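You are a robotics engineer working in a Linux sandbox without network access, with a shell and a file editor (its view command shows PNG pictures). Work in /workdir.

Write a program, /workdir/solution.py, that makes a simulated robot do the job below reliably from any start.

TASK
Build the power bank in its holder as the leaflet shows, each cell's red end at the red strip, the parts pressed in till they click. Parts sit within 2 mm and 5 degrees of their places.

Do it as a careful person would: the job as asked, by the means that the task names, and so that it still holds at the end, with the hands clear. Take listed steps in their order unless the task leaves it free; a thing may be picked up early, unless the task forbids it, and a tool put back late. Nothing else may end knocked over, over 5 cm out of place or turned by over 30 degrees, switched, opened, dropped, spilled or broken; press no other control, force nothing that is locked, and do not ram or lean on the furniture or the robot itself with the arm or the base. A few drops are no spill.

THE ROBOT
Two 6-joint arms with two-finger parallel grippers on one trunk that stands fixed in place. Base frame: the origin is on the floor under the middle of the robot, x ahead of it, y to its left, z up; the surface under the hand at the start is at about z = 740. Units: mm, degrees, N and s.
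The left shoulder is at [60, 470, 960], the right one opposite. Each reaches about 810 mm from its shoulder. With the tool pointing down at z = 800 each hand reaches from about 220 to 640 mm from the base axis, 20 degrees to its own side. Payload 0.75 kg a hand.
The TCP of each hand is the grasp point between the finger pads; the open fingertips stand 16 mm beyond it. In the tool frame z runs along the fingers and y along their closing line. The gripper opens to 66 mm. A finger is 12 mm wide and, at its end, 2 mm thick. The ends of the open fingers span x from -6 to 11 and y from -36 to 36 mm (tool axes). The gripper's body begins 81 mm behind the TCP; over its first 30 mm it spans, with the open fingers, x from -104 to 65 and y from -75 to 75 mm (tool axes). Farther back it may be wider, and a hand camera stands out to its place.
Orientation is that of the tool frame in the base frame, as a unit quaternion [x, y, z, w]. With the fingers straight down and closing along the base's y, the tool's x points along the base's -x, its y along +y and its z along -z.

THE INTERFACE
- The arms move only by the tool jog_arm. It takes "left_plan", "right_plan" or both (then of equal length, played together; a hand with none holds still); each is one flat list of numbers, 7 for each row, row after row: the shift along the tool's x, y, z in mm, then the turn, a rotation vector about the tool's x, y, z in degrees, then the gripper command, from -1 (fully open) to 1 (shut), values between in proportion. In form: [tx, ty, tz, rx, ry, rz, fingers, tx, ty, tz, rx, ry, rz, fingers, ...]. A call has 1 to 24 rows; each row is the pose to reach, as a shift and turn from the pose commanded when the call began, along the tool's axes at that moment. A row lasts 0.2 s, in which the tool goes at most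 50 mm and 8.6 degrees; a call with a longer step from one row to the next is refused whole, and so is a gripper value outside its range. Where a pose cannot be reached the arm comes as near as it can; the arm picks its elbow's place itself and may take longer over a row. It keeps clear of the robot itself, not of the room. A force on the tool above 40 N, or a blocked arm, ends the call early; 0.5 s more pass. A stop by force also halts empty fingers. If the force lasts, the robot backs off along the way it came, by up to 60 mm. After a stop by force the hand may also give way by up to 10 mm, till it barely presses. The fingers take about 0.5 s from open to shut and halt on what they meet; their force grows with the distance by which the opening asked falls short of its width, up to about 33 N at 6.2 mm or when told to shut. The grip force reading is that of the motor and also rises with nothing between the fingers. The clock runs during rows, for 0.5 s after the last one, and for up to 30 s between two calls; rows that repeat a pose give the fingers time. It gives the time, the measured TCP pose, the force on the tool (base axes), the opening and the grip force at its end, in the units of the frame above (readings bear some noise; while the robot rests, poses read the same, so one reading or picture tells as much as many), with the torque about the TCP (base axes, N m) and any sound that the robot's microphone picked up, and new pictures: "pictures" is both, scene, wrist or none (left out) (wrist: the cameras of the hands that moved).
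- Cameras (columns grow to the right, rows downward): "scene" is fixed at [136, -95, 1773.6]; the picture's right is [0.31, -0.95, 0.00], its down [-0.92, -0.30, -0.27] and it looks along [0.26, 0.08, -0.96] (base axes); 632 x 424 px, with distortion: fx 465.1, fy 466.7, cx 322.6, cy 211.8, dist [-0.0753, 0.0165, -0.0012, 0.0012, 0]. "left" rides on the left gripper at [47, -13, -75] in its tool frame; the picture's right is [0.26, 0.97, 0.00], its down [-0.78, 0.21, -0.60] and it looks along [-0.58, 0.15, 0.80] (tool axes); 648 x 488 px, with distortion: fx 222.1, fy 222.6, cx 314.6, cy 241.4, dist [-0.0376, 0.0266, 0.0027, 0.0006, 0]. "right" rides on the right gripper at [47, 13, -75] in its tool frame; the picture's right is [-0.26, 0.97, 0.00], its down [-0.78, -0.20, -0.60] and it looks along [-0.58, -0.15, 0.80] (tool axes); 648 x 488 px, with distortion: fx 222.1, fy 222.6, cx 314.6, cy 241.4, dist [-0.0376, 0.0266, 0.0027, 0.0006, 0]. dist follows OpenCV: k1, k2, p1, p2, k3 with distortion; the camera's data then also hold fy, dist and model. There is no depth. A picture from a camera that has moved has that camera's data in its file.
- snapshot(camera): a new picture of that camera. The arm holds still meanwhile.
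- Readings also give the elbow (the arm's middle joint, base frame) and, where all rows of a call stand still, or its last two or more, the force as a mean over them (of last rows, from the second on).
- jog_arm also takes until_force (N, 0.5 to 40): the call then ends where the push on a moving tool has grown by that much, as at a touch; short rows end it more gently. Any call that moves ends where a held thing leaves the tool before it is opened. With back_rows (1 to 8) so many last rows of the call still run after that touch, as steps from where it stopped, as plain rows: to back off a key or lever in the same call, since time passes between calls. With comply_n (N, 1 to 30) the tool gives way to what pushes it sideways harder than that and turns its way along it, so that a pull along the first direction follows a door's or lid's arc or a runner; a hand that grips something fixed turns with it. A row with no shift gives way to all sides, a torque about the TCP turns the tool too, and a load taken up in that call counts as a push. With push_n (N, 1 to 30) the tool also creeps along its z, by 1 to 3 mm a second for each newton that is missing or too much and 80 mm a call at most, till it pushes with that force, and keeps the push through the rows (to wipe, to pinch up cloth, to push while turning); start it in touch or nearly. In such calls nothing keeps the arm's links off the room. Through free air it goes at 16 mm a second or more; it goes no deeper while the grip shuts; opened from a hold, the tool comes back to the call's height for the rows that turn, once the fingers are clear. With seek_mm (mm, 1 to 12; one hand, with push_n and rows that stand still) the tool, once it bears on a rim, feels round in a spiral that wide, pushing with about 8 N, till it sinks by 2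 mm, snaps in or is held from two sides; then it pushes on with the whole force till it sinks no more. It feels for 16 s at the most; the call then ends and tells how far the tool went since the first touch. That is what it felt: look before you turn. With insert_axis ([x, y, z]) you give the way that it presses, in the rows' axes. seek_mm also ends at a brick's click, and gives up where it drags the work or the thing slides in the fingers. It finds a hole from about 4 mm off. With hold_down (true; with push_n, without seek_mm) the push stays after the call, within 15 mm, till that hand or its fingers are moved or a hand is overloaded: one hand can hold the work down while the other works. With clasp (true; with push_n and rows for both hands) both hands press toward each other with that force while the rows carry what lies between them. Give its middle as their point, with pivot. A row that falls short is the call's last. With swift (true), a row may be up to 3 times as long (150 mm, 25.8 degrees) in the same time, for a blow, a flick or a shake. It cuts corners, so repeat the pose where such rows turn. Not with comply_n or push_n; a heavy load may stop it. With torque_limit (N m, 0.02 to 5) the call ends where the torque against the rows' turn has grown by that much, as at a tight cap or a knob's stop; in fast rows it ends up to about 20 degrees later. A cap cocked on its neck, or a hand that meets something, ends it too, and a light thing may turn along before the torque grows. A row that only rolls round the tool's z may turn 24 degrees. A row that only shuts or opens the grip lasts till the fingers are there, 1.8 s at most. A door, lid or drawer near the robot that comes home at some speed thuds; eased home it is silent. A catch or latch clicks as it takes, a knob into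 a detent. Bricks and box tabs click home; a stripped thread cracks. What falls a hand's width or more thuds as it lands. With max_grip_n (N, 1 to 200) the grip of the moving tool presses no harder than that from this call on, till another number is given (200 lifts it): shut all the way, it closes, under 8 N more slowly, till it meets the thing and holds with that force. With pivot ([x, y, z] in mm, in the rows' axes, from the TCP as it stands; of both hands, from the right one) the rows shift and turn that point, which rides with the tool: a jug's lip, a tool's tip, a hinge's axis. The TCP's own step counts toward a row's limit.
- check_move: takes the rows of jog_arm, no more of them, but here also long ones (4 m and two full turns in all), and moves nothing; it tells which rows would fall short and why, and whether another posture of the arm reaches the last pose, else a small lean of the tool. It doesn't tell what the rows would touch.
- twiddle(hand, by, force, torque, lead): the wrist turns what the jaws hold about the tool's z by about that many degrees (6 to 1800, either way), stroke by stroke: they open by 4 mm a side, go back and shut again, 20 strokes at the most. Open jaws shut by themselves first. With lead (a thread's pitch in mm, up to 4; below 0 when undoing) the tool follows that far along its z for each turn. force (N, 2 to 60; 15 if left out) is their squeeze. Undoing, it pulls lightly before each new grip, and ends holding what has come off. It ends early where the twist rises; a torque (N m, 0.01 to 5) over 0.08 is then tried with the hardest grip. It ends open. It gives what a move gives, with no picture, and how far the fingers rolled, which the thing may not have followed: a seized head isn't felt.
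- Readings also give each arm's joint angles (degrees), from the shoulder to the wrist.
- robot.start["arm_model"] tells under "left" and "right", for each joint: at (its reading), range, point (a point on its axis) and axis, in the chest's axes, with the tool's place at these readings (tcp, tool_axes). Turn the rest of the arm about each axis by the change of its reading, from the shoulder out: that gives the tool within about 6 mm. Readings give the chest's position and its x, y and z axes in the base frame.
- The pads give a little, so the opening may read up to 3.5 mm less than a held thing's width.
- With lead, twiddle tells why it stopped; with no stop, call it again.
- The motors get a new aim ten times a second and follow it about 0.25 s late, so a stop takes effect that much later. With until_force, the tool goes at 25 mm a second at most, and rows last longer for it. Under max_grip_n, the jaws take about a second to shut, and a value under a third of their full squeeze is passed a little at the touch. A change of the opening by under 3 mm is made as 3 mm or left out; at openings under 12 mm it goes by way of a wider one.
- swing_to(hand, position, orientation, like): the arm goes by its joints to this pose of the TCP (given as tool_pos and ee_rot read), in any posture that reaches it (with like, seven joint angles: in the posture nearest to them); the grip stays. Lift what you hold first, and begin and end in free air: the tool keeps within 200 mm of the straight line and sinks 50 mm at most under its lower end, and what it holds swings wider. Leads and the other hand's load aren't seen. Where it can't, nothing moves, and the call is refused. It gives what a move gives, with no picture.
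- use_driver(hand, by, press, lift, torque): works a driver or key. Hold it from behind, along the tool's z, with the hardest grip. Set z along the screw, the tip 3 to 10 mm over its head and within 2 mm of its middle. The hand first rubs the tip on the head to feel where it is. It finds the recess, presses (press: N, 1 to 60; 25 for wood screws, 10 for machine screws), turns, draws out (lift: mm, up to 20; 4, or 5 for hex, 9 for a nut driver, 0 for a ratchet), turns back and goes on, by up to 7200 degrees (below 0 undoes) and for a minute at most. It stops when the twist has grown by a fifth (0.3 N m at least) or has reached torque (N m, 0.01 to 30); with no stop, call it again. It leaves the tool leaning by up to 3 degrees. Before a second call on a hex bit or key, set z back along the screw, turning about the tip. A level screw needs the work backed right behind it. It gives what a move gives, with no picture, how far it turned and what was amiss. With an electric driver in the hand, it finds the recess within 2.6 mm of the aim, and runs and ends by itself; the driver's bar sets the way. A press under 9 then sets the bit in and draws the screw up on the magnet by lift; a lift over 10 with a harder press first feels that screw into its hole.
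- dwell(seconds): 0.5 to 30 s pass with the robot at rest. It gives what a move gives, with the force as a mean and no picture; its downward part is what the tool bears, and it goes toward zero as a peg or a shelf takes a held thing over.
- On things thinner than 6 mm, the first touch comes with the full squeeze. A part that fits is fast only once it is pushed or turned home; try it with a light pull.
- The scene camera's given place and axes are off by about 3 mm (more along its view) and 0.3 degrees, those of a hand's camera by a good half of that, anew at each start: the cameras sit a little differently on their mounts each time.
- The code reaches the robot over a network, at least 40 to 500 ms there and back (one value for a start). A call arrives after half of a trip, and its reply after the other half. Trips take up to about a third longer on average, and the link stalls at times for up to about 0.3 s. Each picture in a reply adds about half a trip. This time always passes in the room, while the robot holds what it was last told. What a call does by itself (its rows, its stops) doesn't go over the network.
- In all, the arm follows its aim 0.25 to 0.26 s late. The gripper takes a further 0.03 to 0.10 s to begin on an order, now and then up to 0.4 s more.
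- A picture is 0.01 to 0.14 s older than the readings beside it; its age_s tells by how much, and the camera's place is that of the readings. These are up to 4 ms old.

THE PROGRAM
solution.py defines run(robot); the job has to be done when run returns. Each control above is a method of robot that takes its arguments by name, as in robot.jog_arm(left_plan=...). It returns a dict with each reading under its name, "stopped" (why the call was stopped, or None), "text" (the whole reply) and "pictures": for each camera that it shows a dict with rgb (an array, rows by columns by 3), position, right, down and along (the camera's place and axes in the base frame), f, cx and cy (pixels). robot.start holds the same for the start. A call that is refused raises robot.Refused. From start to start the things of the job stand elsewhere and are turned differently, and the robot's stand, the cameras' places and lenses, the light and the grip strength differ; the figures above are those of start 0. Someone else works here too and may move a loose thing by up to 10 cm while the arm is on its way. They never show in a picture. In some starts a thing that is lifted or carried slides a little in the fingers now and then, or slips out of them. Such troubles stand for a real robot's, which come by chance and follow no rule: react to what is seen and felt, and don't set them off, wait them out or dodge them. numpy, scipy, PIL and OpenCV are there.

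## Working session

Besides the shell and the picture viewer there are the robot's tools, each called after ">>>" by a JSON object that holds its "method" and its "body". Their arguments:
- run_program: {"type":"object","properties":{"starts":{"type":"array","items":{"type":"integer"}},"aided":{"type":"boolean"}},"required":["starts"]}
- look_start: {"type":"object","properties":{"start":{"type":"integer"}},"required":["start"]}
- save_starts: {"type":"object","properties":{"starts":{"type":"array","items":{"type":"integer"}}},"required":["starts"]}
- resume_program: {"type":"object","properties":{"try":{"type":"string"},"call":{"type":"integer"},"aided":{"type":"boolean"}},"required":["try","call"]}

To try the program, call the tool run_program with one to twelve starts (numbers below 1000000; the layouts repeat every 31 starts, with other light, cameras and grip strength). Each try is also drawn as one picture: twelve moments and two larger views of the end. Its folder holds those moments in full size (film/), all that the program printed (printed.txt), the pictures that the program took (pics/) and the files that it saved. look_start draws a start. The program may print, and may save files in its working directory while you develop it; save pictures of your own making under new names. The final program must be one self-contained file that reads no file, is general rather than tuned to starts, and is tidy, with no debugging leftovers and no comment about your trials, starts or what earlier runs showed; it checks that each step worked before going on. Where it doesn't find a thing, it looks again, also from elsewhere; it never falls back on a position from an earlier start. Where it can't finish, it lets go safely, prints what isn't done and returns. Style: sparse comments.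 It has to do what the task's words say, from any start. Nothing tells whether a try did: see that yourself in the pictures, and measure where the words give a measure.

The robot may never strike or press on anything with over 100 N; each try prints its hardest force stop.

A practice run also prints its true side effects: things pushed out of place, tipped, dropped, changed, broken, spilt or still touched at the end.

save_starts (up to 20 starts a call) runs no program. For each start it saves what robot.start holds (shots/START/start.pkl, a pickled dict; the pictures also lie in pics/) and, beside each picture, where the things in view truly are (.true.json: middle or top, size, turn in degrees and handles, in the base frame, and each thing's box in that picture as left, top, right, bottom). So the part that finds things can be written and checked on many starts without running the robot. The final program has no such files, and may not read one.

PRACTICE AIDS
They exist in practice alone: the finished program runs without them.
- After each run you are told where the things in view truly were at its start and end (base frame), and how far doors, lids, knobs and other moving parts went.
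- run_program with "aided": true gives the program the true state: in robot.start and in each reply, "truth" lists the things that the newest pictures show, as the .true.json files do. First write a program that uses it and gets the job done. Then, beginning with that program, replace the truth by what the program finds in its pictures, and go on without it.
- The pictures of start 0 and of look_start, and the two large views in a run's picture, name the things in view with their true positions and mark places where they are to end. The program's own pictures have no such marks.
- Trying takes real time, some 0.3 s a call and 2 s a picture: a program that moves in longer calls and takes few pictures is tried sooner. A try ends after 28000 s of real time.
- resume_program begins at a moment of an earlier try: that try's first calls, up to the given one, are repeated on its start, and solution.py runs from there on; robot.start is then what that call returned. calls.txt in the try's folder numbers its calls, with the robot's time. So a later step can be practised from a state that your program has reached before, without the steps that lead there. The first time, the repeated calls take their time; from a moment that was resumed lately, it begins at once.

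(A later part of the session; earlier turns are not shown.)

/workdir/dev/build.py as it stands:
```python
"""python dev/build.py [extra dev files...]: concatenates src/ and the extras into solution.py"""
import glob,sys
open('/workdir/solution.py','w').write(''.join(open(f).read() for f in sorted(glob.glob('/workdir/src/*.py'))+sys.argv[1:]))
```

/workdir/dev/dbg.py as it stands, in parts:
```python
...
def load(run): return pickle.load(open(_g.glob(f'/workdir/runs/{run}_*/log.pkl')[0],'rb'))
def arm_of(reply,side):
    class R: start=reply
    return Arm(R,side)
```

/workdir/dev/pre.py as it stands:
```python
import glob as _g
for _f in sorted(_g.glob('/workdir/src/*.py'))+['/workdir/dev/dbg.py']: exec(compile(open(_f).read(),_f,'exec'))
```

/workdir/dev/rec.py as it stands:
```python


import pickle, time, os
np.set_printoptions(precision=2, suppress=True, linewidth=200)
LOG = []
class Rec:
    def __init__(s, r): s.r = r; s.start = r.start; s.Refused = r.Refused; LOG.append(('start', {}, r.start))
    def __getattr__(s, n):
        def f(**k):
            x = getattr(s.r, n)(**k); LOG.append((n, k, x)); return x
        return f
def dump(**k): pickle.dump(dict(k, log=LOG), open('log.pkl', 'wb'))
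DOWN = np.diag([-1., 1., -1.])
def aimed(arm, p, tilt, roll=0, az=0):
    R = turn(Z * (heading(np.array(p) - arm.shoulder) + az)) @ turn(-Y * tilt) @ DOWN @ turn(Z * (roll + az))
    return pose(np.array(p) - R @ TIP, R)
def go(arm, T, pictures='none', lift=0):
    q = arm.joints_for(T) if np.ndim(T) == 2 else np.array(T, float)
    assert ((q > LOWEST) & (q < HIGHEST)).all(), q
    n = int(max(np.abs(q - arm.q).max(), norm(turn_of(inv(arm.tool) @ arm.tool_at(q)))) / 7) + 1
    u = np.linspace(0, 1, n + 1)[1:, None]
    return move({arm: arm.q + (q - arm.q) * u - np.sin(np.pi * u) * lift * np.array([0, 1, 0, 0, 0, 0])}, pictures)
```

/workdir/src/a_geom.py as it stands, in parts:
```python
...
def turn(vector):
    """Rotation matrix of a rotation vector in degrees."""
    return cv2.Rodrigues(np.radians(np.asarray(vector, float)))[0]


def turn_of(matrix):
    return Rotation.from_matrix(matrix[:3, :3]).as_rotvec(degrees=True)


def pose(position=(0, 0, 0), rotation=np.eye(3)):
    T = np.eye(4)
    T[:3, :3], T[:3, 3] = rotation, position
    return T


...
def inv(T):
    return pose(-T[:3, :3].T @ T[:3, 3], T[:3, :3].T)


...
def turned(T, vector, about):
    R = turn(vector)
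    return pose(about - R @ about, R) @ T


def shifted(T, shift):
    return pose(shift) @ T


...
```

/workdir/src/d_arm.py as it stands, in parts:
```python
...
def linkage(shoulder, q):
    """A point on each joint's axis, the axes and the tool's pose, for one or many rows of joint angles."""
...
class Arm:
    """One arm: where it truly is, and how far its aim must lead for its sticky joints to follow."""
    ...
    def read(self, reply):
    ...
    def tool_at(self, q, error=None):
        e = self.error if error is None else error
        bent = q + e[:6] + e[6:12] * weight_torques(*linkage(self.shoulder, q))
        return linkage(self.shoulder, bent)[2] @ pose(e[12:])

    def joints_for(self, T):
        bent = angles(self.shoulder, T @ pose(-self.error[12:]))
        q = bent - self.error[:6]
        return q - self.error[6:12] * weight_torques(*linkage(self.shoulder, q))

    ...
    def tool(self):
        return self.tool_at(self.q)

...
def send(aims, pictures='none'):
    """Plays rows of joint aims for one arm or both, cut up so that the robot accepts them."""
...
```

>>> {"method": "run_program", "body": {"starts": [2], "aided": true}}

```text
start 2: the program ran to its end; ended at 292 s after 133 calls; force stops 0; side effects: none; picture: runs/009_start2/film.png
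truly, at the start (base frame, mm): red contact strip middle [659.0, 247.0, 754.0], turned -90.0 degrees; white contact strip middle [613.0, 247.0, 754.0], turned -90.0 degrees; protection board middle [656.0, -185.0, 754.0], turned -93.0 degrees; round cell middle [400.0, 313.0, 755.0], turned 149.0 degrees; round cell middle [467.0, 223.0, 757.0], turned 153.0 degrees; round cell middle [331.0, 217.0, 749.0], turned -171.0 degrees; round cell middle [535.0, 302.0, 755.0], turned -90.0 degrees; round cell middle [534.0, 248.0, 755.0], turned -90.0 degrees; round cell middle [547.0, 165.0, 755.0], turned 79.0 degrees; charger board middle [625.0, -267.0, 759.0], turned -96.0 degrees; charge gauge middle [409.0, -277.0, 745.0], turned -107.0 degrees; power button middle [553.0, -198.0, 750.0], turned 138.0 degrees; torch module middle [544.0, -158.0, 751.0], turned -173.0 degrees; upper shell middle [359.0, 29.0, 767.0], turned -95.0 degrees; parts board middle [359.0, 29.0, 756.0], turned -93.0 degrees; lower shell middle [535.0, 15.0, 762.0], turned -90.0 degrees
truly, at the end (base frame, mm): red contact strip middle [659.0, 247.0, 754.0], turned -90.0 degrees; white contact strip middle [613.0, 247.0, 754.0], turned -90.0 degrees; protection board middle [656.0, -185.0, 754.0], turned -93.0 degrees; round cell middle [400.0, 313.0, 755.0], turned 149.0 degrees; round cell middle [467.0, 223.0, 757.0], turned 153.0 degrees; round cell middle [331.0, 217.0, 749.0], turned -171.0 degrees; round cell middle [535.0, 302.0, 755.0], turned -90.0 degrees; round cell middle [534.0, 248.0, 755.0], turned -90.0 degrees; round cell middle [547.0, 165.0, 755.0], turned 79.0 degrees; charger board middle [625.0, -267.0, 759.0], turned -96.0 degrees; charge gauge middle [409.0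, -277.0, 745.0], turned -107.0 degrees; power button middle [553.0, -198.0, 750.0], turned 138.0 degrees; torch module middle [544.0, -158.0, 751.0], turned -173.0 degrees; upper shell middle [359.0, 29.0, 767.0], turned -95.0 degrees; lower shell middle [535.0, 15.0, 762.0], turned -90.0 degrees; parts board middle [359.0, 29.0, 756.0], turned -93.0 degrees
none 3 sd [0.14 0.19 0.33 0.21 0.18 0.27] half [ 0.2   0.92 -0.51  0.11  0.17  0.36] mid [-0.02  0.76 -0.55  0.17  0.59 -0.06]
waist 2 sd [0.06 0.12 0.25 0.15 0.14 0.14] half [ 0.33  0.82 -0.34  0.17  0.14  0.01] mid [-0.01  0.62 -0.18  0.33  0.32 -0.11]
waist 4 sd [0.06 0.13 0.27 0.19 0.24 0.15] half [ 0.32  0.77 -0.21  0.16 -0.01 -0.02] mid [-0.01  0.76 -0.47  0.28  0.55 -0.01]
roll 3 sd [0.08 0.09 0.17 0.15 0.2  0.18] half [ 0.18  0.77 -0.14  0.09 -0.    0.27] mid [-0.02  0.77 -0.44  0.31  0.39 -0.05]
shoulder 3 sd [0.11 0.19 0.2  0.18 0.32 0.14] half [ 0.15  0.97 -0.19  0.05  0.2   0.19] mid [ 0.01  0.78 -0.51  0.25  0.61  0.01]
none 3 sd [0.11 0.09 0.23 0.41 0.16 0.47] half [ 0.21  0.85 -0.47 -0.09  0.13  0.37] mid [-0.02  0.6  -0.25  0.28  0.44 -0.13]
waist 2 sd [0.07 0.09 0.15 0.31 0.21 0.3 ] half [ 0.31  0.79 -0.42  0.21  0.07 -0.13] mid [-0.03  0.57 -0.29  0.02  0.55  0.07]
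waist 4 sd [0.06 0.08 0.14 0.42 0.21 0.4 ] half [ 0.31  0.74 -0.25  0.34  0.04 -0.21] mid [-0.02  0.46 -0.09  0.19  0.38  0.01]
roll 3 sd [0.06 0.08 0.08 0.3  0.17 0.38] half [ 0.17  0.78 -0.34  0.01  0.11  0.38] mid [ 0.    0.53 -0.25 -0.    0.52  0.16]
shoulder 3 sd [0.11 0.12 0.23 0.43 0.18 0.47] half [ 0.23  0.92 -0.29 -0.16  0.21  0.02] mid [-0.01  0.54 -0.18  0.12  0.42 -0.01]
```

```bash
cd /workdir; cat > dev/e3.py <<'E'
def run(robot):
    robot = Rec(robot); L, R = Arm(robot, 'left'), Arm(robot, 'right')
    A = R
    try:
        q0 = np.array((45, 43, 72, 0, 40, 60), float); go(A, q0)
        for j, d in ((4, .06), (0, .02), (2, .04), (5, .08), (4, .25)):
            u = A.aim.copy(); u[j] += 1.2; send({A: np.array([u, u, u])}); E = []; a = A.q
            for k in range(24):
                u[j] += d; send({A: np.array([u.copy()])}); E.append(A.q - a)
            print('joint', j, d)
            for c, e in enumerate(np.array(E).T):
                if np.ptp(e) > .08: print(c, ' '.join('%.0f' % (v * 100) for v in e))
        u = A.aim.copy(); E = []
        for k in range(12):
            v = u + (-1) ** k * np.array([.6, 1.2, -1, .7, .7, .9]); send({A: np.array([v, v, v, v])}); E.append(A.q - v)
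        print(np.array(E[::2] + E[1::2]))
    finally:
        dump()
E
python dev/build.py dev/rec.py dev/e3.py
```

```text
(no output)
```

>>> {"method": "run_program", "body": {"starts": [2], "aided": true}}

```text
start 2: the program ran to its end; ended at 120 s after 138 calls; force stops 0; side effects: none; picture: runs/010_start2/film.png
truly, at the start (base frame, mm): red contact strip middle [659.0, 247.0, 754.0], turned -90.0 degrees; white contact strip middle [613.0, 247.0, 754.0], turned -90.0 degrees; protection board middle [656.0, -185.0, 754.0], turned -93.0 degrees; round cell middle [400.0, 313.0, 755.0], turned 149.0 degrees; round cell middle [467.0, 223.0, 757.0], turned 153.0 degrees; round cell middle [331.0, 217.0, 749.0], turned -171.0 degrees; round cell middle [535.0, 302.0, 755.0], turned -90.0 degrees; round cell middle [534.0, 248.0, 755.0], turned -90.0 degrees; round cell middle [547.0, 165.0, 755.0], turned 79.0 degrees; charger board middle [625.0, -267.0, 759.0], turned -96.0 degrees; charge gauge middle [409.0, -277.0, 745.0], turned -107.0 degrees; power button middle [553.0, -198.0, 750.0], turned 138.0 degrees; torch module middle [544.0, -158.0, 751.0], turned -173.0 degrees; upper shell middle [359.0, 29.0, 767.0], turned -95.0 degrees; parts board middle [359.0, 29.0, 756.0], turned -93.0 degrees; lower shell middle [535.0, 15.0, 762.0], turned -90.0 degrees
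truly, at the end (base frame, mm): red contact strip middle [659.0, 247.0, 754.0], turned -90.0 degrees; white contact strip middle [613.0, 247.0, 754.0], turned -90.0 degrees; protection board middle [656.0, -185.0, 754.0], turned -93.0 degrees; round cell middle [400.0, 313.0, 755.0], turned 149.0 degrees; round cell middle [467.0, 223.0, 757.0], turned 153.0 degrees; round cell middle [331.0, 217.0, 749.0], turned -171.0 degrees; round cell middle [535.0, 302.0, 755.0], turned -90.0 degrees; round cell middle [534.0, 248.0, 755.0], turned -90.0 degrees; round cell middle [547.0, 165.0, 755.0], turned 79.0 degrees; charger board middle [625.0, -267.0, 759.0], turned -96.0 degrees; charge gauge middle [409.0, -277.0, 745.0], turned -107.0 degrees; power button middle [553.0, -198.0, 750.0], turned 138.0 degrees; torch module middle [544.0, -158.0, 751.0], turned -173.0 degrees; upper shell middle [359.0, 29.0, 767.0], turned -95.0 degrees; lower shell middle [535.0, 15.0, 762.0], turned -90.0 degrees; parts board middle [359.0, 29.0, 756.0], turned -93.0 degrees
joint 4 0.06
0 -0 1 1 2 3 3 3 4 5 5 4 5 5 4 6 7 8 9 9 6 6 5 6 5
1 0 2 2 2 5 5 5 7 4 5 5 6 5 7 7 7 7 8 7 8 9 8 10 11
2 -3 -8 -9 -9 -11 -11 -13 -19 -18 -20 -21 -27 -30 -32 -33 -34 -33 -33 -32 -32 -34 -33 -37 -38
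3 -0 0 0 1 -0 2 2 3 4 4 13 6 6 5 -1 -1 -4 -7 -7 42 42 48 45 48
4 6 9 9 9 48 45 45 47 84 83 80 118 118 117 116 116 108 107 108 127 136 136 136 138
5 0 0 0 1 -10 -10 -10 -10 -16 -16 -30 -27 -27 -27 -24 -24 -23 -17 -16 -21 -26 -27 -27 -27
joint 0 0.02
0 1 1 2 2 2 6 7 8 10 11 12 15 18 18 19 21 24 24 26 29 31 34 47 50
1 1 1 0 1 1 5 4 5 6 7 7 7 7 2 4 4 4 7 7 7 8 8 8 8
2 -0 -0 1 1 1 -1 -2 -2 -3 -4 -4 -5 -5 -4 -7 -7 -9 -13 -13 -13 -14 -13 -13 -13
3 -2 -2 -2 -2 -4 -3 -2 -5 -6 -5 -5 -13 -12 -12 -11 -12 -14 -14 -13 -14 -21 -21 -24 -30
4 3 3 3 3 3 13 13 28 30 29 29 30 30 32 36 36 35 33 33 33 33 32 33 33
5 1 1 1 1 -4 -2 -2 -1 0 0 1 -1 -0 -0 0 1 -2 -2 -1 0 -2 -1 6 10
joint 2 0.04
0 -0 0 1 -0 1 1 1 2 2 3 6 7 7 7 7 6 6 7 7 10 10 8 9 9
2 4 39 46 43 43 43 42 43 43 48 45 68 71 88 97 102 103 127 125 153 155 157 151 149
3 3 4 2 -33 -39 -39 -36 -36 -36 -36 -35 -35 -35 -35 -32 -35 -34 -34 -34 -38 -38 -26 -16 -8
4 2 -3 -11 49 49 49 38 38 37 26 17 -1 -1 -23 -24 -23 -23 -42 -44 -62 -62 -35 38 37
5 5 -6 -11 8 10 10 11 11 11 11 12 13 13 13 12 12 12 13 13 14 14 15 13 15
joint 5 0.08
2 -1 -2 -2 -5 -4 -6 -6 -4 -4 -5 -5 -6 -7 -7 -8 -9 -4 -3 1 1 -1 1 1 9
3 0 -0 -0 -0 -3 -2 -2 -20 0 -5 -11 -11 -11 -11 -11 -31 -31 -31 -23 -23 -22 -22 -20 -20
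4 0 -0 0 4 2 1 1 -37 -32 -13 -9 -9 -9 -9 -9 -52 -55 -55 -44 -38 -33 -33 -32 -36
5 0 -0 -0 0 1 0 0 120 108 109 116 115 116 116 115 160 160 160 179 179 179 179 184 184
joint 4 0.25
1 0 1 2 1 1 1 2 -1 0 -0 -1 -0 -0 -2 -2 -4 -4 -3 -4 -6 -6 -4 -4 -5
2 0 7 2 4 3 5 3 6 6 4 6 28 30 32 31 34 30 31 32 30 29 26 26 27
3 0 14 24 8 2 -27 -27 -6 -3 21 15 16 -16 -16 -15 4 -5 -16 -14 7 1 -6 -6 -17
4 0 40 66 80 77 148 147 166 168 252 253 234 321 321 322 387 397 422 407 488 492 518 518 529
5 0 2 -1 4 1 1 1 11 11 14 15 16 13 13 14 12 14 13 13 17 12 14 14 12
[[-0.44 -1.01  1.27  0.05 -0.56 -0.77]
 [-0.36 -0.88  1.05 -0.09 -0.23 -0.69]
 [-0.43 -1.08  1.55 -0.02 -0.74 -0.69]
 [-0.2  -0.79  1.3  -0.12 -0.58 -0.4 ]
 [-0.35 -0.53  0.7   0.11 -0.26 -0.47]
 [-0.32 -0.8   0.97  0.08 -0.22 -0.4 ]
 [ 0.11  0.88 -0.15  0.51  0.28 -0.2 ]
 [ 0.19  0.89  0.04  0.5  -0.19 -0.16]
 [ 0.18  0.82  0.1   0.5   0.04 -0.01]
 [ 0.21  0.93  0.41  0.51 -0.65  0.01]
 [ 0.14  1.04 -0.38  0.36  0.27  0.11]
 [-0.01  0.73  0.12  0.7  -0.   -0.09]]
```

```bash
cd /workdir; cat > dev/e3.py <<'E'
def swing(A, u):
    T = linkage(A.shoulder, u)[2]
    r = A.robot.swing_to(hand=A.side, position=[float(v) for v in T[:3, 3]], orientation=[float(v) for v in Rotation.from_matrix(T[:3, :3]).as_quat()],
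                         like=[float(v) for v in np.insert(u * (-A.sign, 1, 1, -A.sign, 1, -A.sign), 2, 0)])
    A.read(r); A.aim = u.copy(); return r
def run(robot):
    robot = Rec(robot); L, R = Arm(robot, 'left'), Arm(robot, 'right')
    A = R
    try:
        q0 = np.array((45, 43, 72, 0, 40, 60), float); t = robot.start['t']; r = swing(A, q0); print(r['t'] - t, A.q - q0)
        for j, d in ((4, .06), (2, .04), (1, .03)):
            u = A.aim.copy(); u[j] += 1.8; swing(A, u); E = []; a = A.q; t = A.reply['t']
            for k in range(12):
                u[j] += d; swing(A, u); E.append(A.q - a)
            print('joint', j, d, (A.reply['t'] - t) / 12)
            for c, e in enumerate(np.array(E).T):
                if np.ptp(e) > .08: print(c, ' '.join('%.0f' % (v * 100) for v in e))
        u = A.aim.copy(); E = []
        for k in range(10):
            v = u + (-1) ** k * np.array([.6, 1.2, -1, .7, .7, .9]); r = swing(A, v); E.append(A.q - v)
        print(np.array(E[::2] + E[1::2])); print(r['text'][:200], list(r)[19:])
    finally:
        dump()
E
python dev/build.py dev/rec.py dev/e3.py
```

```text
(no output)
```

>>> {"method": "run_program", "body": {"starts": [2], "aided": true}}

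```text
start 2: the program ran to its end; ended at 41 s after 50 calls; force stops 0; side effects: none; picture: runs/011_start2/film.png
truly, at the start (base frame, mm): red contact strip middle [659.0, 247.0, 754.0], turned -90.0 degrees; white contact strip middle [613.0, 247.0, 754.0], turned -90.0 degrees; protection board middle [656.0, -185.0, 754.0], turned -93.0 degrees; round cell middle [400.0, 313.0, 755.0], turned 149.0 degrees; round cell middle [467.0, 223.0, 757.0], turned 153.0 degrees; round cell middle [331.0, 217.0, 749.0], turned -171.0 degrees; round cell middle [535.0, 302.0, 755.0], turned -90.0 degrees; round cell middle [534.0, 248.0, 755.0], turned -90.0 degrees; round cell middle [547.0, 165.0, 755.0], turned 79.0 degrees; charger board middle [625.0, -267.0, 759.0], turned -96.0 degrees; charge gauge middle [409.0, -277.0, 745.0], turned -107.0 degrees; power button middle [553.0, -198.0, 750.0], turned 138.0 degrees; torch module middle [544.0, -158.0, 751.0], turned -173.0 degrees; upper shell middle [359.0, 29.0, 767.0], turned -95.0 degrees; parts board middle [359.0, 29.0, 756.0], turned -93.0 degrees; lower shell middle [535.0, 15.0, 762.0], turned -90.0 degrees
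truly, at the end (base frame, mm): red contact strip middle [659.0, 247.0, 754.0], turned -90.0 degrees; white contact strip middle [613.0, 247.0, 754.0], turned -90.0 degrees; protection board middle [656.0, -185.0, 754.0], turned -93.0 degrees; round cell middle [400.0, 313.0, 755.0], turned 149.0 degrees; round cell middle [467.0, 223.0, 757.0], turned 153.0 degrees; round cell middle [331.0, 217.0, 749.0], turned -171.0 degrees; round cell middle [535.0, 302.0, 755.0], turned -90.0 degrees; round cell middle [534.0, 248.0, 755.0], turned -90.0 degrees; round cell middle [547.0, 165.0, 755.0], turned 79.0 degrees; charger board middle [625.0, -267.0, 759.0], turned -96.0 degrees; charge gauge middle [409.0, -277.0, 745.0], turned -107.0 degrees; power button middle [553.0, -198.0, 750.0], turned 138.0 degrees; torch module middle [544.0, -158.0, 751.0], turned -173.0 degrees; upper shell middle [359.0, 29.0, 767.0], turned -95.0 degrees; lower shell middle [535.0, 15.0, 762.0], turned -90.0 degrees; parts board middle [359.0, 29.0, 756.0], turned -93.0 degrees
1.8 [ 0.19  0.61 -0.19  0.08  0.67 -0.35]
joint 4 0.06 0.775
2 2 1 3 6 9 10 14 14 18 16 15 16
3 23 23 23 22 23 22 21 25 44 43 46 46
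4 61 61 60 48 50 50 38 43 145 132 115 115
5 -1 -1 -1 -1 -1 -3 -2 -10 -11 -11 -10 -10
joint 2 0.04 0.7833333333333335
1 4 4 5 9 1 0 2 1 4 4 2 8
2 26 29 28 56 82 84 85 89 86 88 98 97
3 4 4 1 2 1 1 1 -18 -20 -20 -21 20
4 -1 -1 2 -12 -27 -27 -28 -31 -29 -29 -32 -21
joint 1 0.03 0.7750000000000004
1 2 8 11 36 38 37 37 38 39 40 42 44
3 3 -1 2 19 19 2 -1 -1 -1 -1 -2 1
4 -8 -13 -21 17 18 34 31 24 23 23 9 -0
[[-0.41  0.39  1.31 -0.03 -0.4  -0.59]
 [-0.26  0.56  0.94 -0.19  0.15 -0.38]
 [-0.24  0.44  1.13 -0.23 -0.09 -0.47]
 [-0.3   0.57  0.79 -0.17  0.36 -0.24]
 [-0.31  0.61  0.84 -0.23  0.21 -0.39]
 [ 0.2   2.31 -0.18  0.56  0.48  0.1 ]
 [ 0.18  2.26 -0.02  0.46  0.19 -0.1 ]
 [ 0.18  2.43 -0.37  0.41  0.66  0.03]
 [ 0.31  2.32 -0.16  0.2   0.29  0.31]
 [ 0.23  2.3  -0.08  0.27  0.27  0.2 ]]
t: 40.5
left_tool_pos: [394.7, 292.5, 1068.8]
left_ee_rot: [0.001, 1.0, 0.005, -0.011]
left_wrist_force: [-0.3, 0.0, -0.6]
left_ft_torque: [0.02, 0.01, -0.05]
left_opening: 66.0
left_grip_force: 0.0
l ['chest position', 'chest axes', 'truth', 'pictures']
```

```bash
cd /workdir; cat > /tmp/a1.py <<'E'
exec(open('/workdir/dev/pre.py').read())
for run,n in (('010',12),('011',10)):
    log=load(run)['log'][-n:]
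    Pp=np.array([r['right_tool_pos'] for _,_,r in log]); print(run,'\n',np.c_[Pp[::2]-Pp[::2].mean(0),Pp[1::2]-Pp[1::2].mean(0)])
log=load('009')['log']; a=arm_of(log[0][2],'right'); T=linkage(a.shoulder,a.q)[2]; E=[]
for name,k,r in log[1:]:
    if 'right_plan' not in k: continue
    rows=np.reshape(k['right_plan'],(-1,7)); T=T@pose(rows[-1,:3],turn(rows[-1,3:6])); E.append(np.r_[r['right_tool_pos']-T[:3,3],turn_of(Rotation.from_quat(r['right_ee_rot']).as_matrix()@T[:3,:3].T)])
E=np.array(E)
for b in (1,67):
    for v in range(5):
        e=E[b+13*v+1:b+13*v+13]; print(v,np.hypot(e[::2].std(0),e[1::2].std(0))/1.3,e.mean(0))
log=load('010')['log']
print(np.array([r['right_tool_pos'] for _,_,r in log[3:27]])-log[2][2]['right_tool_pos'])
E
python /tmp/a1.py
```

```text
010 
 [[ 0.65 -0.47  0.98  0.17 -0.23  0.65]
 [ 0.15 -0.27  0.58 -0.13  0.57 -0.05]
 [ 0.15 -1.07  0.28 -0.63 -0.13  0.15]
 [-1.25  0.33 -1.32 -0.73  0.27 -2.05]
 [ 0.55  1.03 -0.82  0.87  0.37  0.35]
 [-0.25  0.43  0.28  0.47 -0.83  0.95]]
011 
 [[ 0.52 -0.44  0.06 -0.26  0.04  0.2 ]
 [-0.38  0.16 -0.24  0.14 -0.16  0.  ]
 [-0.38  0.26  0.16  0.24 -0.26 -0.2 ]
 [ 0.02  0.06  0.26 -0.16  0.54  0.1 ]
 [ 0.22 -0.04 -0.24  0.04 -0.16 -0.1 ]]
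0 [0.95 1.21 0.52 0.13 0.08 0.09] [-0.71 -0.43 -6.22 -0.49  0.67 -0.04]
1 [0.47 0.64 0.51 0.09 0.1  0.14] [-1.41 -0.41 -6.51 -0.36  0.71 -0.04]
2 [0.53 0.43 0.48 0.11 0.14 0.08] [-1.15 -0.29 -6.63 -0.44  0.77 -0.13]
3 [0.75 0.7  0.5  0.14 0.14 0.13] [-0.87 -0.16 -6.69 -0.34  0.69 -0.1 ]
4 [0.94 1.36 1.99 0.32 0.29 0.12] [-1.33 -0.26 -6.71 -0.46  0.77 -0.11]
0 [1.12 0.72 0.64 0.11 0.17 0.15] [-0.9  -0.04 -6.01 -0.4   0.69  0.04]
1 [0.54 0.46 0.87 0.16 0.13 0.09] [-0.76 -0.31 -5.69 -0.49  0.66  0.05]
2 [0.53 0.54 0.7  0.22 0.1  0.13] [-1.02 -0.51 -5.47 -0.37  0.68 -0.04]
3 [0.51 0.73 0.58 0.14 0.16 0.17] [-0.99 -0.15 -5.44 -0.41  0.67  0.  ]
4 [0.94 1.12 1.51 0.23 0.19 0.16] [-0.99 -0.29 -5.86 -0.44  0.65  0.02]
[[ 0.   0.   0.1]
 [ 0.   0.1  0.1]
 [ 0.   0.2  0.2]
 [-0.1  0.3  0.2]
 [-1.  -0.5 -0.6]
 [-0.9 -0.4 -0.5]
 [-0.8 -0.3 -0.3]
 [-0.8 -0.1 -0.3]
 [-1.7 -0.8 -0.5]
 [-1.6 -0.7 -0.4]
 [-1.6 -0.5 -0.4]
 [-2.2 -1.2 -0.6]
 [-2.1 -1.1 -0.4]
 [-1.9 -1.1 -0.4]
 [-1.9 -1.  -0.4]
 [-1.9 -0.9 -0.3]
 [-1.8 -0.7 -0.2]
 [-1.8 -0.7 -0.3]
 [-1.9 -0.7 -0.3]
 [-2.9 -0.6 -0.7]
 [-3.  -0.7 -0.7]
 [-3.1 -0.7 -0.7]
 [-3.  -0.6 -0.7]
 [-3.  -0.6 -0.7]]
```

```bash
cd /workdir; python - <<'E'
s=open('dev/e3.py').read().split('def run')[0]
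s+='''def run(robot):
    robot = Rec(robot); L, R = Arm(robot, 'left'), Arm(robot, 'right')
    A = R; rng = np.random.default_rng(1); h = np.array([.3, .88, .5, .2, .2, .3])
    try:
        q0 = np.array((45, 48, 62, 10, 35, 60), float); swing(A, q0); T0 = A.tool
        for name, rot, n, ease in (('plain', 0, 4, 1), ('rot', 1, 2, 1), ('rot', 1, 6, 1), ('rot', 1, 6, 2.5), ('rot2', 2, 6, 2), ('swing', 1, 0, 0), ('swing', 0, 0, 0)):
            E = []
            B = turned(shifted(T0, Z * 4), rot * np.array([0, 1.6, .8]), T0[:3, 3]); d = A.joints_for(T0) - A.joints_for(B); s = np.sign(d) * (np.abs(d) > .02)
            for k in range(10):
                u = q0 + rng.normal(size=6) * .03; back = u - d - 2 * h * s
                if n: send({A: np.array([back] * 3 + [u - d * (1 - x) ** ease for x in np.linspace(0, 1, n + 1)] + [u])})
                else: swing(A, back); swing(A, u); send({A: np.array([u])})
                E.append(np.r_[A.tool[:3, 3] - A.tool_at(u)[:3, 3], turn_of(A.tool @ inv(A.tool_at(u)))])
            E = np.array(E); print(name, n, ease, 'sd', E.std(0), 'mean', E.mean(0), d if k == 9 and n in (2, 4) else '')
    finally:
        dump()
'''
open('dev/e3.py','w').write(s)
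E
python dev/build.py dev/rec.py dev/e3.py
```

```text
(no output)
```

>>> {"method": "run_program", "body": {"starts": [2], "aided": true}}

```text
start 2: the program ran to its end; ended at 178 s after 111 calls; force stops 0; side effects: none; picture: runs/012_start2/film.png
truly, at the start (base frame, mm): red contact strip middle [659.0, 247.0, 754.0], turned -90.0 degrees; white contact strip middle [613.0, 247.0, 754.0], turned -90.0 degrees; protection board middle [656.0, -185.0, 754.0], turned -93.0 degrees; round cell middle [400.0, 313.0, 755.0], turned 149.0 degrees; round cell middle [467.0, 223.0, 757.0], turned 153.0 degrees; round cell middle [331.0, 217.0, 749.0], turned -171.0 degrees; round cell middle [535.0, 302.0, 755.0], turned -90.0 degrees; round cell middle [534.0, 248.0, 755.0], turned -90.0 degrees; round cell middle [547.0, 165.0, 755.0], turned 79.0 degrees; charger board middle [625.0, -267.0, 759.0], turned -96.0 degrees; charge gauge middle [409.0, -277.0, 745.0], turned -107.0 degrees; power button middle [553.0, -198.0, 750.0], turned 138.0 degrees; torch module middle [544.0, -158.0, 751.0], turned -173.0 degrees; upper shell middle [359.0, 29.0, 767.0], turned -95.0 degrees; parts board middle [359.0, 29.0, 756.0], turned -93.0 degrees; lower shell middle [535.0, 15.0, 762.0], turned -90.0 degrees
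truly, at the end (base frame, mm): red contact strip middle [659.0, 247.0, 754.0], turned -90.0 degrees; white contact strip middle [613.0, 247.0, 754.0], turned -90.0 degrees; protection board middle [656.0, -185.0, 754.0], turned -93.0 degrees; round cell middle [400.0, 313.0, 755.0], turned 149.0 degrees; round cell middle [467.0, 223.0, 757.0], turned 153.0 degrees; round cell middle [331.0, 217.0, 749.0], turned -171.0 degrees; round cell middle [535.0, 302.0, 755.0], turned -90.0 degrees; round cell middle [534.0, 248.0, 755.0], turned -90.0 degrees; round cell middle [547.0, 165.0, 755.0], turned 79.0 degrees; charger board middle [625.0, -267.0, 759.0], turned -96.0 degrees; charge gauge middle [409.0, -277.0, 745.0], turned -107.0 degrees; power button middle [553.0, -198.0, 750.0], turned 138.0 degrees; torch module middle [544.0, -158.0, 751.0], turned -173.0 degrees; upper shell middle [359.0, 29.0, 767.0], turned -95.0 degrees; lower shell middle [535.0, 15.0, 762.0], turned -90.0 degrees; parts board middle [359.0, 29.0, 756.0], turned -93.0 degrees
plain 4 1 sd [0.87 0.62 1.25 0.19 0.13 0.13] mean [-3.3  -0.75 -8.66 -0.64  0.76  0.08] [ 0.    0.35  0.14  0.12 -0.48 -0.15]
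rot 2 1 sd [0.23 0.43 0.73 0.11 0.1  0.08] mean [ -1.96  -6.41 -27.53  -1.98   1.86   0.02] [ 0.51 -0.35  1.83 -2.05 -2.88  1.83]
rot 6 1 sd [0.48 0.49 0.47 0.11 0.13 0.13] mean [ -1.88  -6.96 -28.08  -1.85   1.83  -0.07] 
rot 6 2.5 sd [0.29 0.44 0.55 0.15 0.1  0.1 ] mean [ -1.55  -7.15 -28.    -1.92   1.95  -0.06] 
rot2 6 2 sd [0.3  0.58 0.21 0.08 0.11 0.15] mean [ -1.53  -7.14 -28.4   -1.9    1.89  -0.04] 
swing 0 0 sd [0.25 0.27 0.33 0.14 0.09 0.17] mean [ -2.34  -6.37 -28.31  -1.93   1.9    0.01] 
swing 0 0 sd [0.43 0.38 0.87 0.11 0.14 0.08] mean [-0.57 -2.99 -8.46 -0.57  0.72 -0.19]
```

```bash
cd /workdir; ls; ls src dev runs; cat src/a_geom.py src/b_models.py
```

```text
dev
pics
runs
shots
solution.py
src
start0
v
dev:
base0.py
build.py
cam0.py
dbg.py
e1.py
e2.py
e3.py
models_p.py
mont.py
orth.py
pre.py
rec.py

runs:
003_start4
004_start4
005_start4
006_start4
007_start4
008_start2
009_start2
010_start2
011_start2
012_start2

src:
a_geom.py
b_models.py
c_vision.py
d_arm.py
"""Builds the power bank in its holder with two soft arms, guided by the hand cameras."""
import itertools

import cv2
import numpy as np
from scipy.spatial import ConvexHull
from scipy.spatial.transform import Rotation

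TABLE = 740.0
X, Y, Z = np.eye(3)


# ---------------------------------------------------------------- poses

def turn(vector):
    """Rotation matrix of a rotation vector in degrees."""
    return cv2.Rodrigues(np.radians(np.asarray(vector, float)))[0]


def turn_of(matrix):
    return Rotation.from_matrix(matrix[:3, :3]).as_rotvec(degrees=True)


def pose(position=(0, 0, 0), rotation=np.eye(3)):
    T = np.eye(4)
    T[:3, :3], T[:3, 3] = rotation, position
    return T


def flat(x, y, z, yaw):
    return pose((x, y, z), turn(Z * yaw))


def inv(T):
    return pose(-T[:3, :3].T @ T[:3, 3], T[:3, :3].T)


def apply(T, points):
    return np.asarray(points, float) @ T[:3, :3].T + T[:3, 3]


def turned(T, vector, about):
    R = turn(vector)
    return pose(about - R @ about, R) @ T


def shifted(T, shift):
    return pose(shift) @ T


def screw(twist):
    """Rigid motion of a twist (shift at the origin, turn in radians)."""
    v, w = twist[:3], twist[3:]
    a = np.linalg.norm(w) + 1e-9
    wv = np.cross(w, v)
    shift = v + wv * 2 * (np.sin(a / 2) / a) ** 2 + np.cross(w, wv) * ((a - np.sin(a)) / a ** 3 if a > 1e-3 else 1 / 6)
    return pose(shift, cv2.Rodrigues(w)[0])


def norm(v):
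    return np.linalg.norm(v, axis=-1)


def unit(v):
    return v / (norm(v)[..., None] + 1e-12)


def heading(v):
    return np.degrees(np.arctan2(v[1], v[0]))


def wrap(angle):
    return (angle + 180) % 360 - 180


def angle_between(a, b):
    return np.degrees(np.arccos(np.clip(unit(a) @ unit(b), -1, 1)))


def gap(A, B):
    """Distance and angle between two poses."""
    return norm(A[:3, 3] - B[:3, 3]), norm(turn_of(inv(A) @ B))


def blend(A, B, u):
    return pose(A[:3, 3] + u * (B[:3, 3] - A[:3, 3]), A[:3, :3] @ turn(u * turn_of(inv(A) @ B)))


# ---------------------------------------------------------------- shapes

class Solid:
    """A convex piece of a thing. Quiet pieces hide what is behind them but give no edges."""

    def __init__(self, points, colour, quiet=False):
        self.points, self.colour = np.asarray(points, float), np.array(colour, float)
        hull = ConvexHull(self.points)
        same = np.abs(hull.equations[:, None] - hull.equations).max(2) < 1e-5
        first, face = np.unique(same.argmax(1), return_inverse=True)
        self.normals, self.offsets = hull.equations[first, :3], hull.equations[first, 3]
        self.edges = [] if quiet else [
            (*np.delete(hull.simplices[i], k), face[i], face[j])
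            for i, row in enumerate(hull.neighbors) for k, j in enumerate(row) if i < j and face[i] != face[j]]


def prism(outline, z0, z1, colour, frame=np.eye(4), quiet=False):
    return Solid(apply(frame, [(x, y, z) for z in (z0, z1) for x, y in outline]), colour, quiet)


def box(x0, x1, y0, y1, z0, z1, colour, quiet=False):
    return prism([(x0, y0), (x1, y0), (x1, y1), (x0, y1)], z0, z1, colour, quiet=quiet)


def circle(x, y, radius, n=20):
    a = np.arange(n) * 2 * np.pi / n
    return np.c_[x + radius * np.cos(a), y + radius * np.sin(a)]


def rounded(half_x, half_y, radius):
    a = np.radians((np.arange(4)[:, None] * 90 + np.linspace(0, 90, 5)).ravel())
    sx, sy = np.repeat([1, -1, -1, 1], 5), np.repeat([1, 1, -1, -1], 5)
    return np.c_[sx * (half_x - radius) + radius * np.cos(a), sy * (half_y - radius) + radius * np.sin(a)]


def rim(x, y, half_x, half_y, wall, z0, z1, colour):
    """Four walls round an opening."""
    a, b = half_x + wall, half_y + wall
    return [box(x + s * half_x, x + s * a, y - b, y + b, z0, z1, colour) for s in (-1, 1)] + \
           [box(x - half_x, x + half_x, y + s * half_y, y + s * b, z0, z1, colour) for s in (-1, 1)]


class Shape:
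    def __init__(self, solids):
        self.solids = solids
        self.points = np.vstack([s.points for s in solids])
        self.first = np.cumsum([0] + [len(s.points) for s in solids])[:-1]
        self.low, self.high = self.points.min(0), self.points.max(0)
        self.middle = (self.low + self.high) / 2
        rows = []
        for k, s in enumerate(solids):
            for a, b, f, g in s.edges:
                n = int(norm(s.points[a] - s.points[b]) / 8) + 1
                rows += [(k, self.first[k] + a, self.first[k] + b, i / n, (i + 1) / n, *s.normals[f], *s.normals[g])
                         for i in range(n)]
        rows = np.array(rows).reshape(-1, 11)
        self.owner, self.ends = rows[:, 0].astype(int), rows[:, 1:3].astype(int)
        self.span, self.n1, self.n2 = rows[:, 3:5], rows[:, 5:8], rows[:, 8:]
        a, b = self.points[self.ends[:, 0]], self.points[self.ends[:, 1]]
        self.a, self.b = a + (b - a) * self.span[:, :1], a + (b - a) * self.span[:, 1:]
        self.sharp = (self.n1 * self.n2).sum(1) < 0.85


class Body:
    """A shape at a pose. Only fitted bodies give edges to a fit."""

    def __init__(self, shape, T, fitted=True):
        self.shape, self.T, self.fitted = shape, T, fitted
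        self.support = self.seen = 0

    @property
    def middle(self):
        return apply(self.T, self.shape.middle)


# ---------------------------------------------------------------- the things of the job

MAT, PALE, BLACK, AMBER, INK = (75, 135, 135), (190, 188, 178), (72, 70, 70), (200, 140, 60), (35, 36, 36)
GREEN, CREAM, STEEL, BLUE, RED = (55, 125, 70), (235, 228, 205), (180, 178, 180), (70, 90, 160), (215, 70, 60)
MINT, YELLOW, ORANGE, WHITE = (80, 165, 110), (235, 205, 65), (225, 130, 55), (240, 238, 228)
SIDEWAYS = pose(rotation=turn(Y * 90))
SIDES = (-1, 1)
FLOOR = 18.0
BAYS = 75.7 - 22 * np.arange(6)
SLOT, POCKET = -49.3, -70.9
SOCKETS = {'torch': (26.4, -4.15, 5.3, 6.4), 'gauge': (0.0, 7.6, 13.45, 5.8), 'button': (-25.2, 7.07, 4.8, 4.8)}


def holder_shape():
    """The holder with the lower shell in it; the origin is on the table and the charger's pocket toward -y."""
    shell = rounded(38.85, 91.7, 4.5)
    s = [prism(rounded(49.5, 109.3, 5.6), 0, 4.9, BLACK), box(-43.5, 43.5, -95.9, 95.9, 4.9, 15.5, AMBER),
         prism(shell, 15.5, FLOOR, BLACK), box(-30.1, 30.1, SLOT - 1.9, SLOT + 1.9, FLOOR, FLOOR + 0.1, INK)]
    for a in SIDES:
        s += [box(-39.8, 39.8, a * 92.5, a * 95.9, 15.5, 20.7, AMBER),
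              prism([p for p in shell if a * p[0] > 35.7] + [(a * 35.66, b * 91.3) for b in SIDES], FLOOR, 25.4, BLACK),
              prism([(b * x, a * y) for b in SIDES for x, y in ((35.66, 88.4), (35.66, 91.3), (34.3, 91.7))], FLOOR, 25.4, BLACK),
              box(a * 35.66, a * 36.6, -86.4, 86.4, 25.4, 27.65, BLACK), box(-33.7, 33.7, a * 88.4, a * 89.1, 25.4, 27.65, BLACK),
              box(-35.66, 35.66, SLOT + a * 1.9, SLOT + a * 4, FLOOR, 27.45, BLACK),
              box(a * 30.1, a * 35.66, SLOT - 1.9, SLOT + 1.9, FLOOR, 27.45, BLACK),
              box(a * 33.35, a * 34.7, POCKET - 16.55, POCKET + 16.55, FLOOR, 20, BLACK)]
        for b in SIDES:
            s += [prism(circle(a * 42.8, b * 103.35, 3.2, 12), 4.9, 5, WHITE),
                  box(a * 39.8, a * 43.5, b * 46, b * 95.9, 15.5, 20.7, AMBER),
                  box(a * 15, a * 33.35, POCKET + b * 15.2, POCKET + b * 16.55, FLOOR, 20, BLACK)]
    for y in BAYS:
        s += [box(20.35, 27.35, y - 1, y + 1, FLOOR, FLOOR + 0.05, RED), box(22.85, 24.85, y - 3.5, y + 3.5, FLOOR, FLOOR + 0.06, RED),
              box(-24.75, -23, y - 3.55, y + 3.55, FLOOR, FLOOR + 0.05, PALE), box(-32.55, 32.55, y + 9.5, y + 12.5, FLOOR, 26.3, BLACK)]
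    return Shape(s)


def charger_shape():
    s = [box(-33, 33, -15, 15, 0, 2.5, GREEN), box(-29.1, -21.5, -11.9, -4.3, 2.5, 5.5, (105, 100, 102))]
    s += [box(a * 4.75, a * 17.45, -14.8, -0.85, 2.5, 8, STEEL) for a in SIDES]
    return Shape(s + [wall for socket in SOCKETS.values() for wall in rim(*socket, 1.3, 2.5, 4.6, CREAM)])


def guard_shape():
    return Shape([box(-30, 30, -1.4, 1.4, 0, 17, BLUE)] +
                 [box(x - 2.55, x + 2.55, -1.5, 1.5, 10.6, 15.5, (55, 55, 58)) for x in (-18, -9, 9, 18)] +
                 [box(x - 1.1, x + 1.1, -1.5, 1.5, 1.6, 5.6, (190, 160, 100)) for x in range(-12, 13, 6)])


def strip_shape(colour):
    return Shape([box(-65, 65, -1, 1, 0, 17, colour)] +
                 [prism(circle(x, 9, 4.5, 12), -1.2, 1.2, STEEL, pose(rotation=turn(X * 90))) for x in range(-55, 56, 22)])


def cell_shape():
    return Shape([prism(circle(0, 0, radius, n), a, b, colour, SIDEWAYS) for radius, n, a, b, colour in (
        (9, 24, -32.4, 24.5, MINT), (9, 24, 24.5, 32, RED), (7, 16, -32.5, -32.4, STEEL), (7, 16, 32, 32.1, PALE))])


def lid_shape():
    return Shape([prism(rounded(39, 92, 5.3), 0, 13, STEEL), prism(circle(-25.1, -63.9, 5, 16), 13, 13.1, ORANGE),
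                  prism(circle(26.3, -75, 4.1, 16), 13, 13.1, WHITE), box(-13, 13, -69.3, -57.5, 13, 13.1, INK)])


def finger_shape(side):
    """One finger in the tool's frame when the gripper is shut."""
    def section(z, x0, x1, y0, y1):
        return [(x, side * y, z) for x in (x0, x1) for y in (y0, y1)]
    middle, knee = section(-38, -21.75, 18.5, 5.45, 25.55), section(-58, -27, 27, 7.6, 37.6)
    return Shape([Solid(section(16, -2.2, 7.7, 0, 1.9) + middle, INK),
                  Solid(middle + section(-49, -27, 27, 6.8, 36.8) + knee, INK, True),
                  Solid(section(-58, -19, 19, 7.6, 40) + section(-85, -19, 19, 9, 40), INK, True)])


SHAPES = {'holder': holder_shape(), 'charger': charger_shape(), 'guard': guard_shape(), 'cell': cell_shape(), 'lid': lid_shape(),
          'red strip': strip_shape(RED), 'white strip': strip_shape(WHITE),
          'gauge': Shape([box(-13, 13, -5.5, 5.5, 0, 15.7, CREAM), box(-13, 13, -5.5, 5.5, 15.7, 16, INK)]),
          'torch': Shape([box(-5, 5, -6, 6, 0, 14, YELLOW), prism(circle(0, 0, 4, 12), 14, 14.1, PALE)]),
          'button': Shape([prism(circle(0, 0, 4.5), 0, 16, ORANGE), prism(circle(0, 0, 3.8), 16, 17, ORANGE)])}
FINGERS = [finger_shape(side) for side in SIDES]
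```

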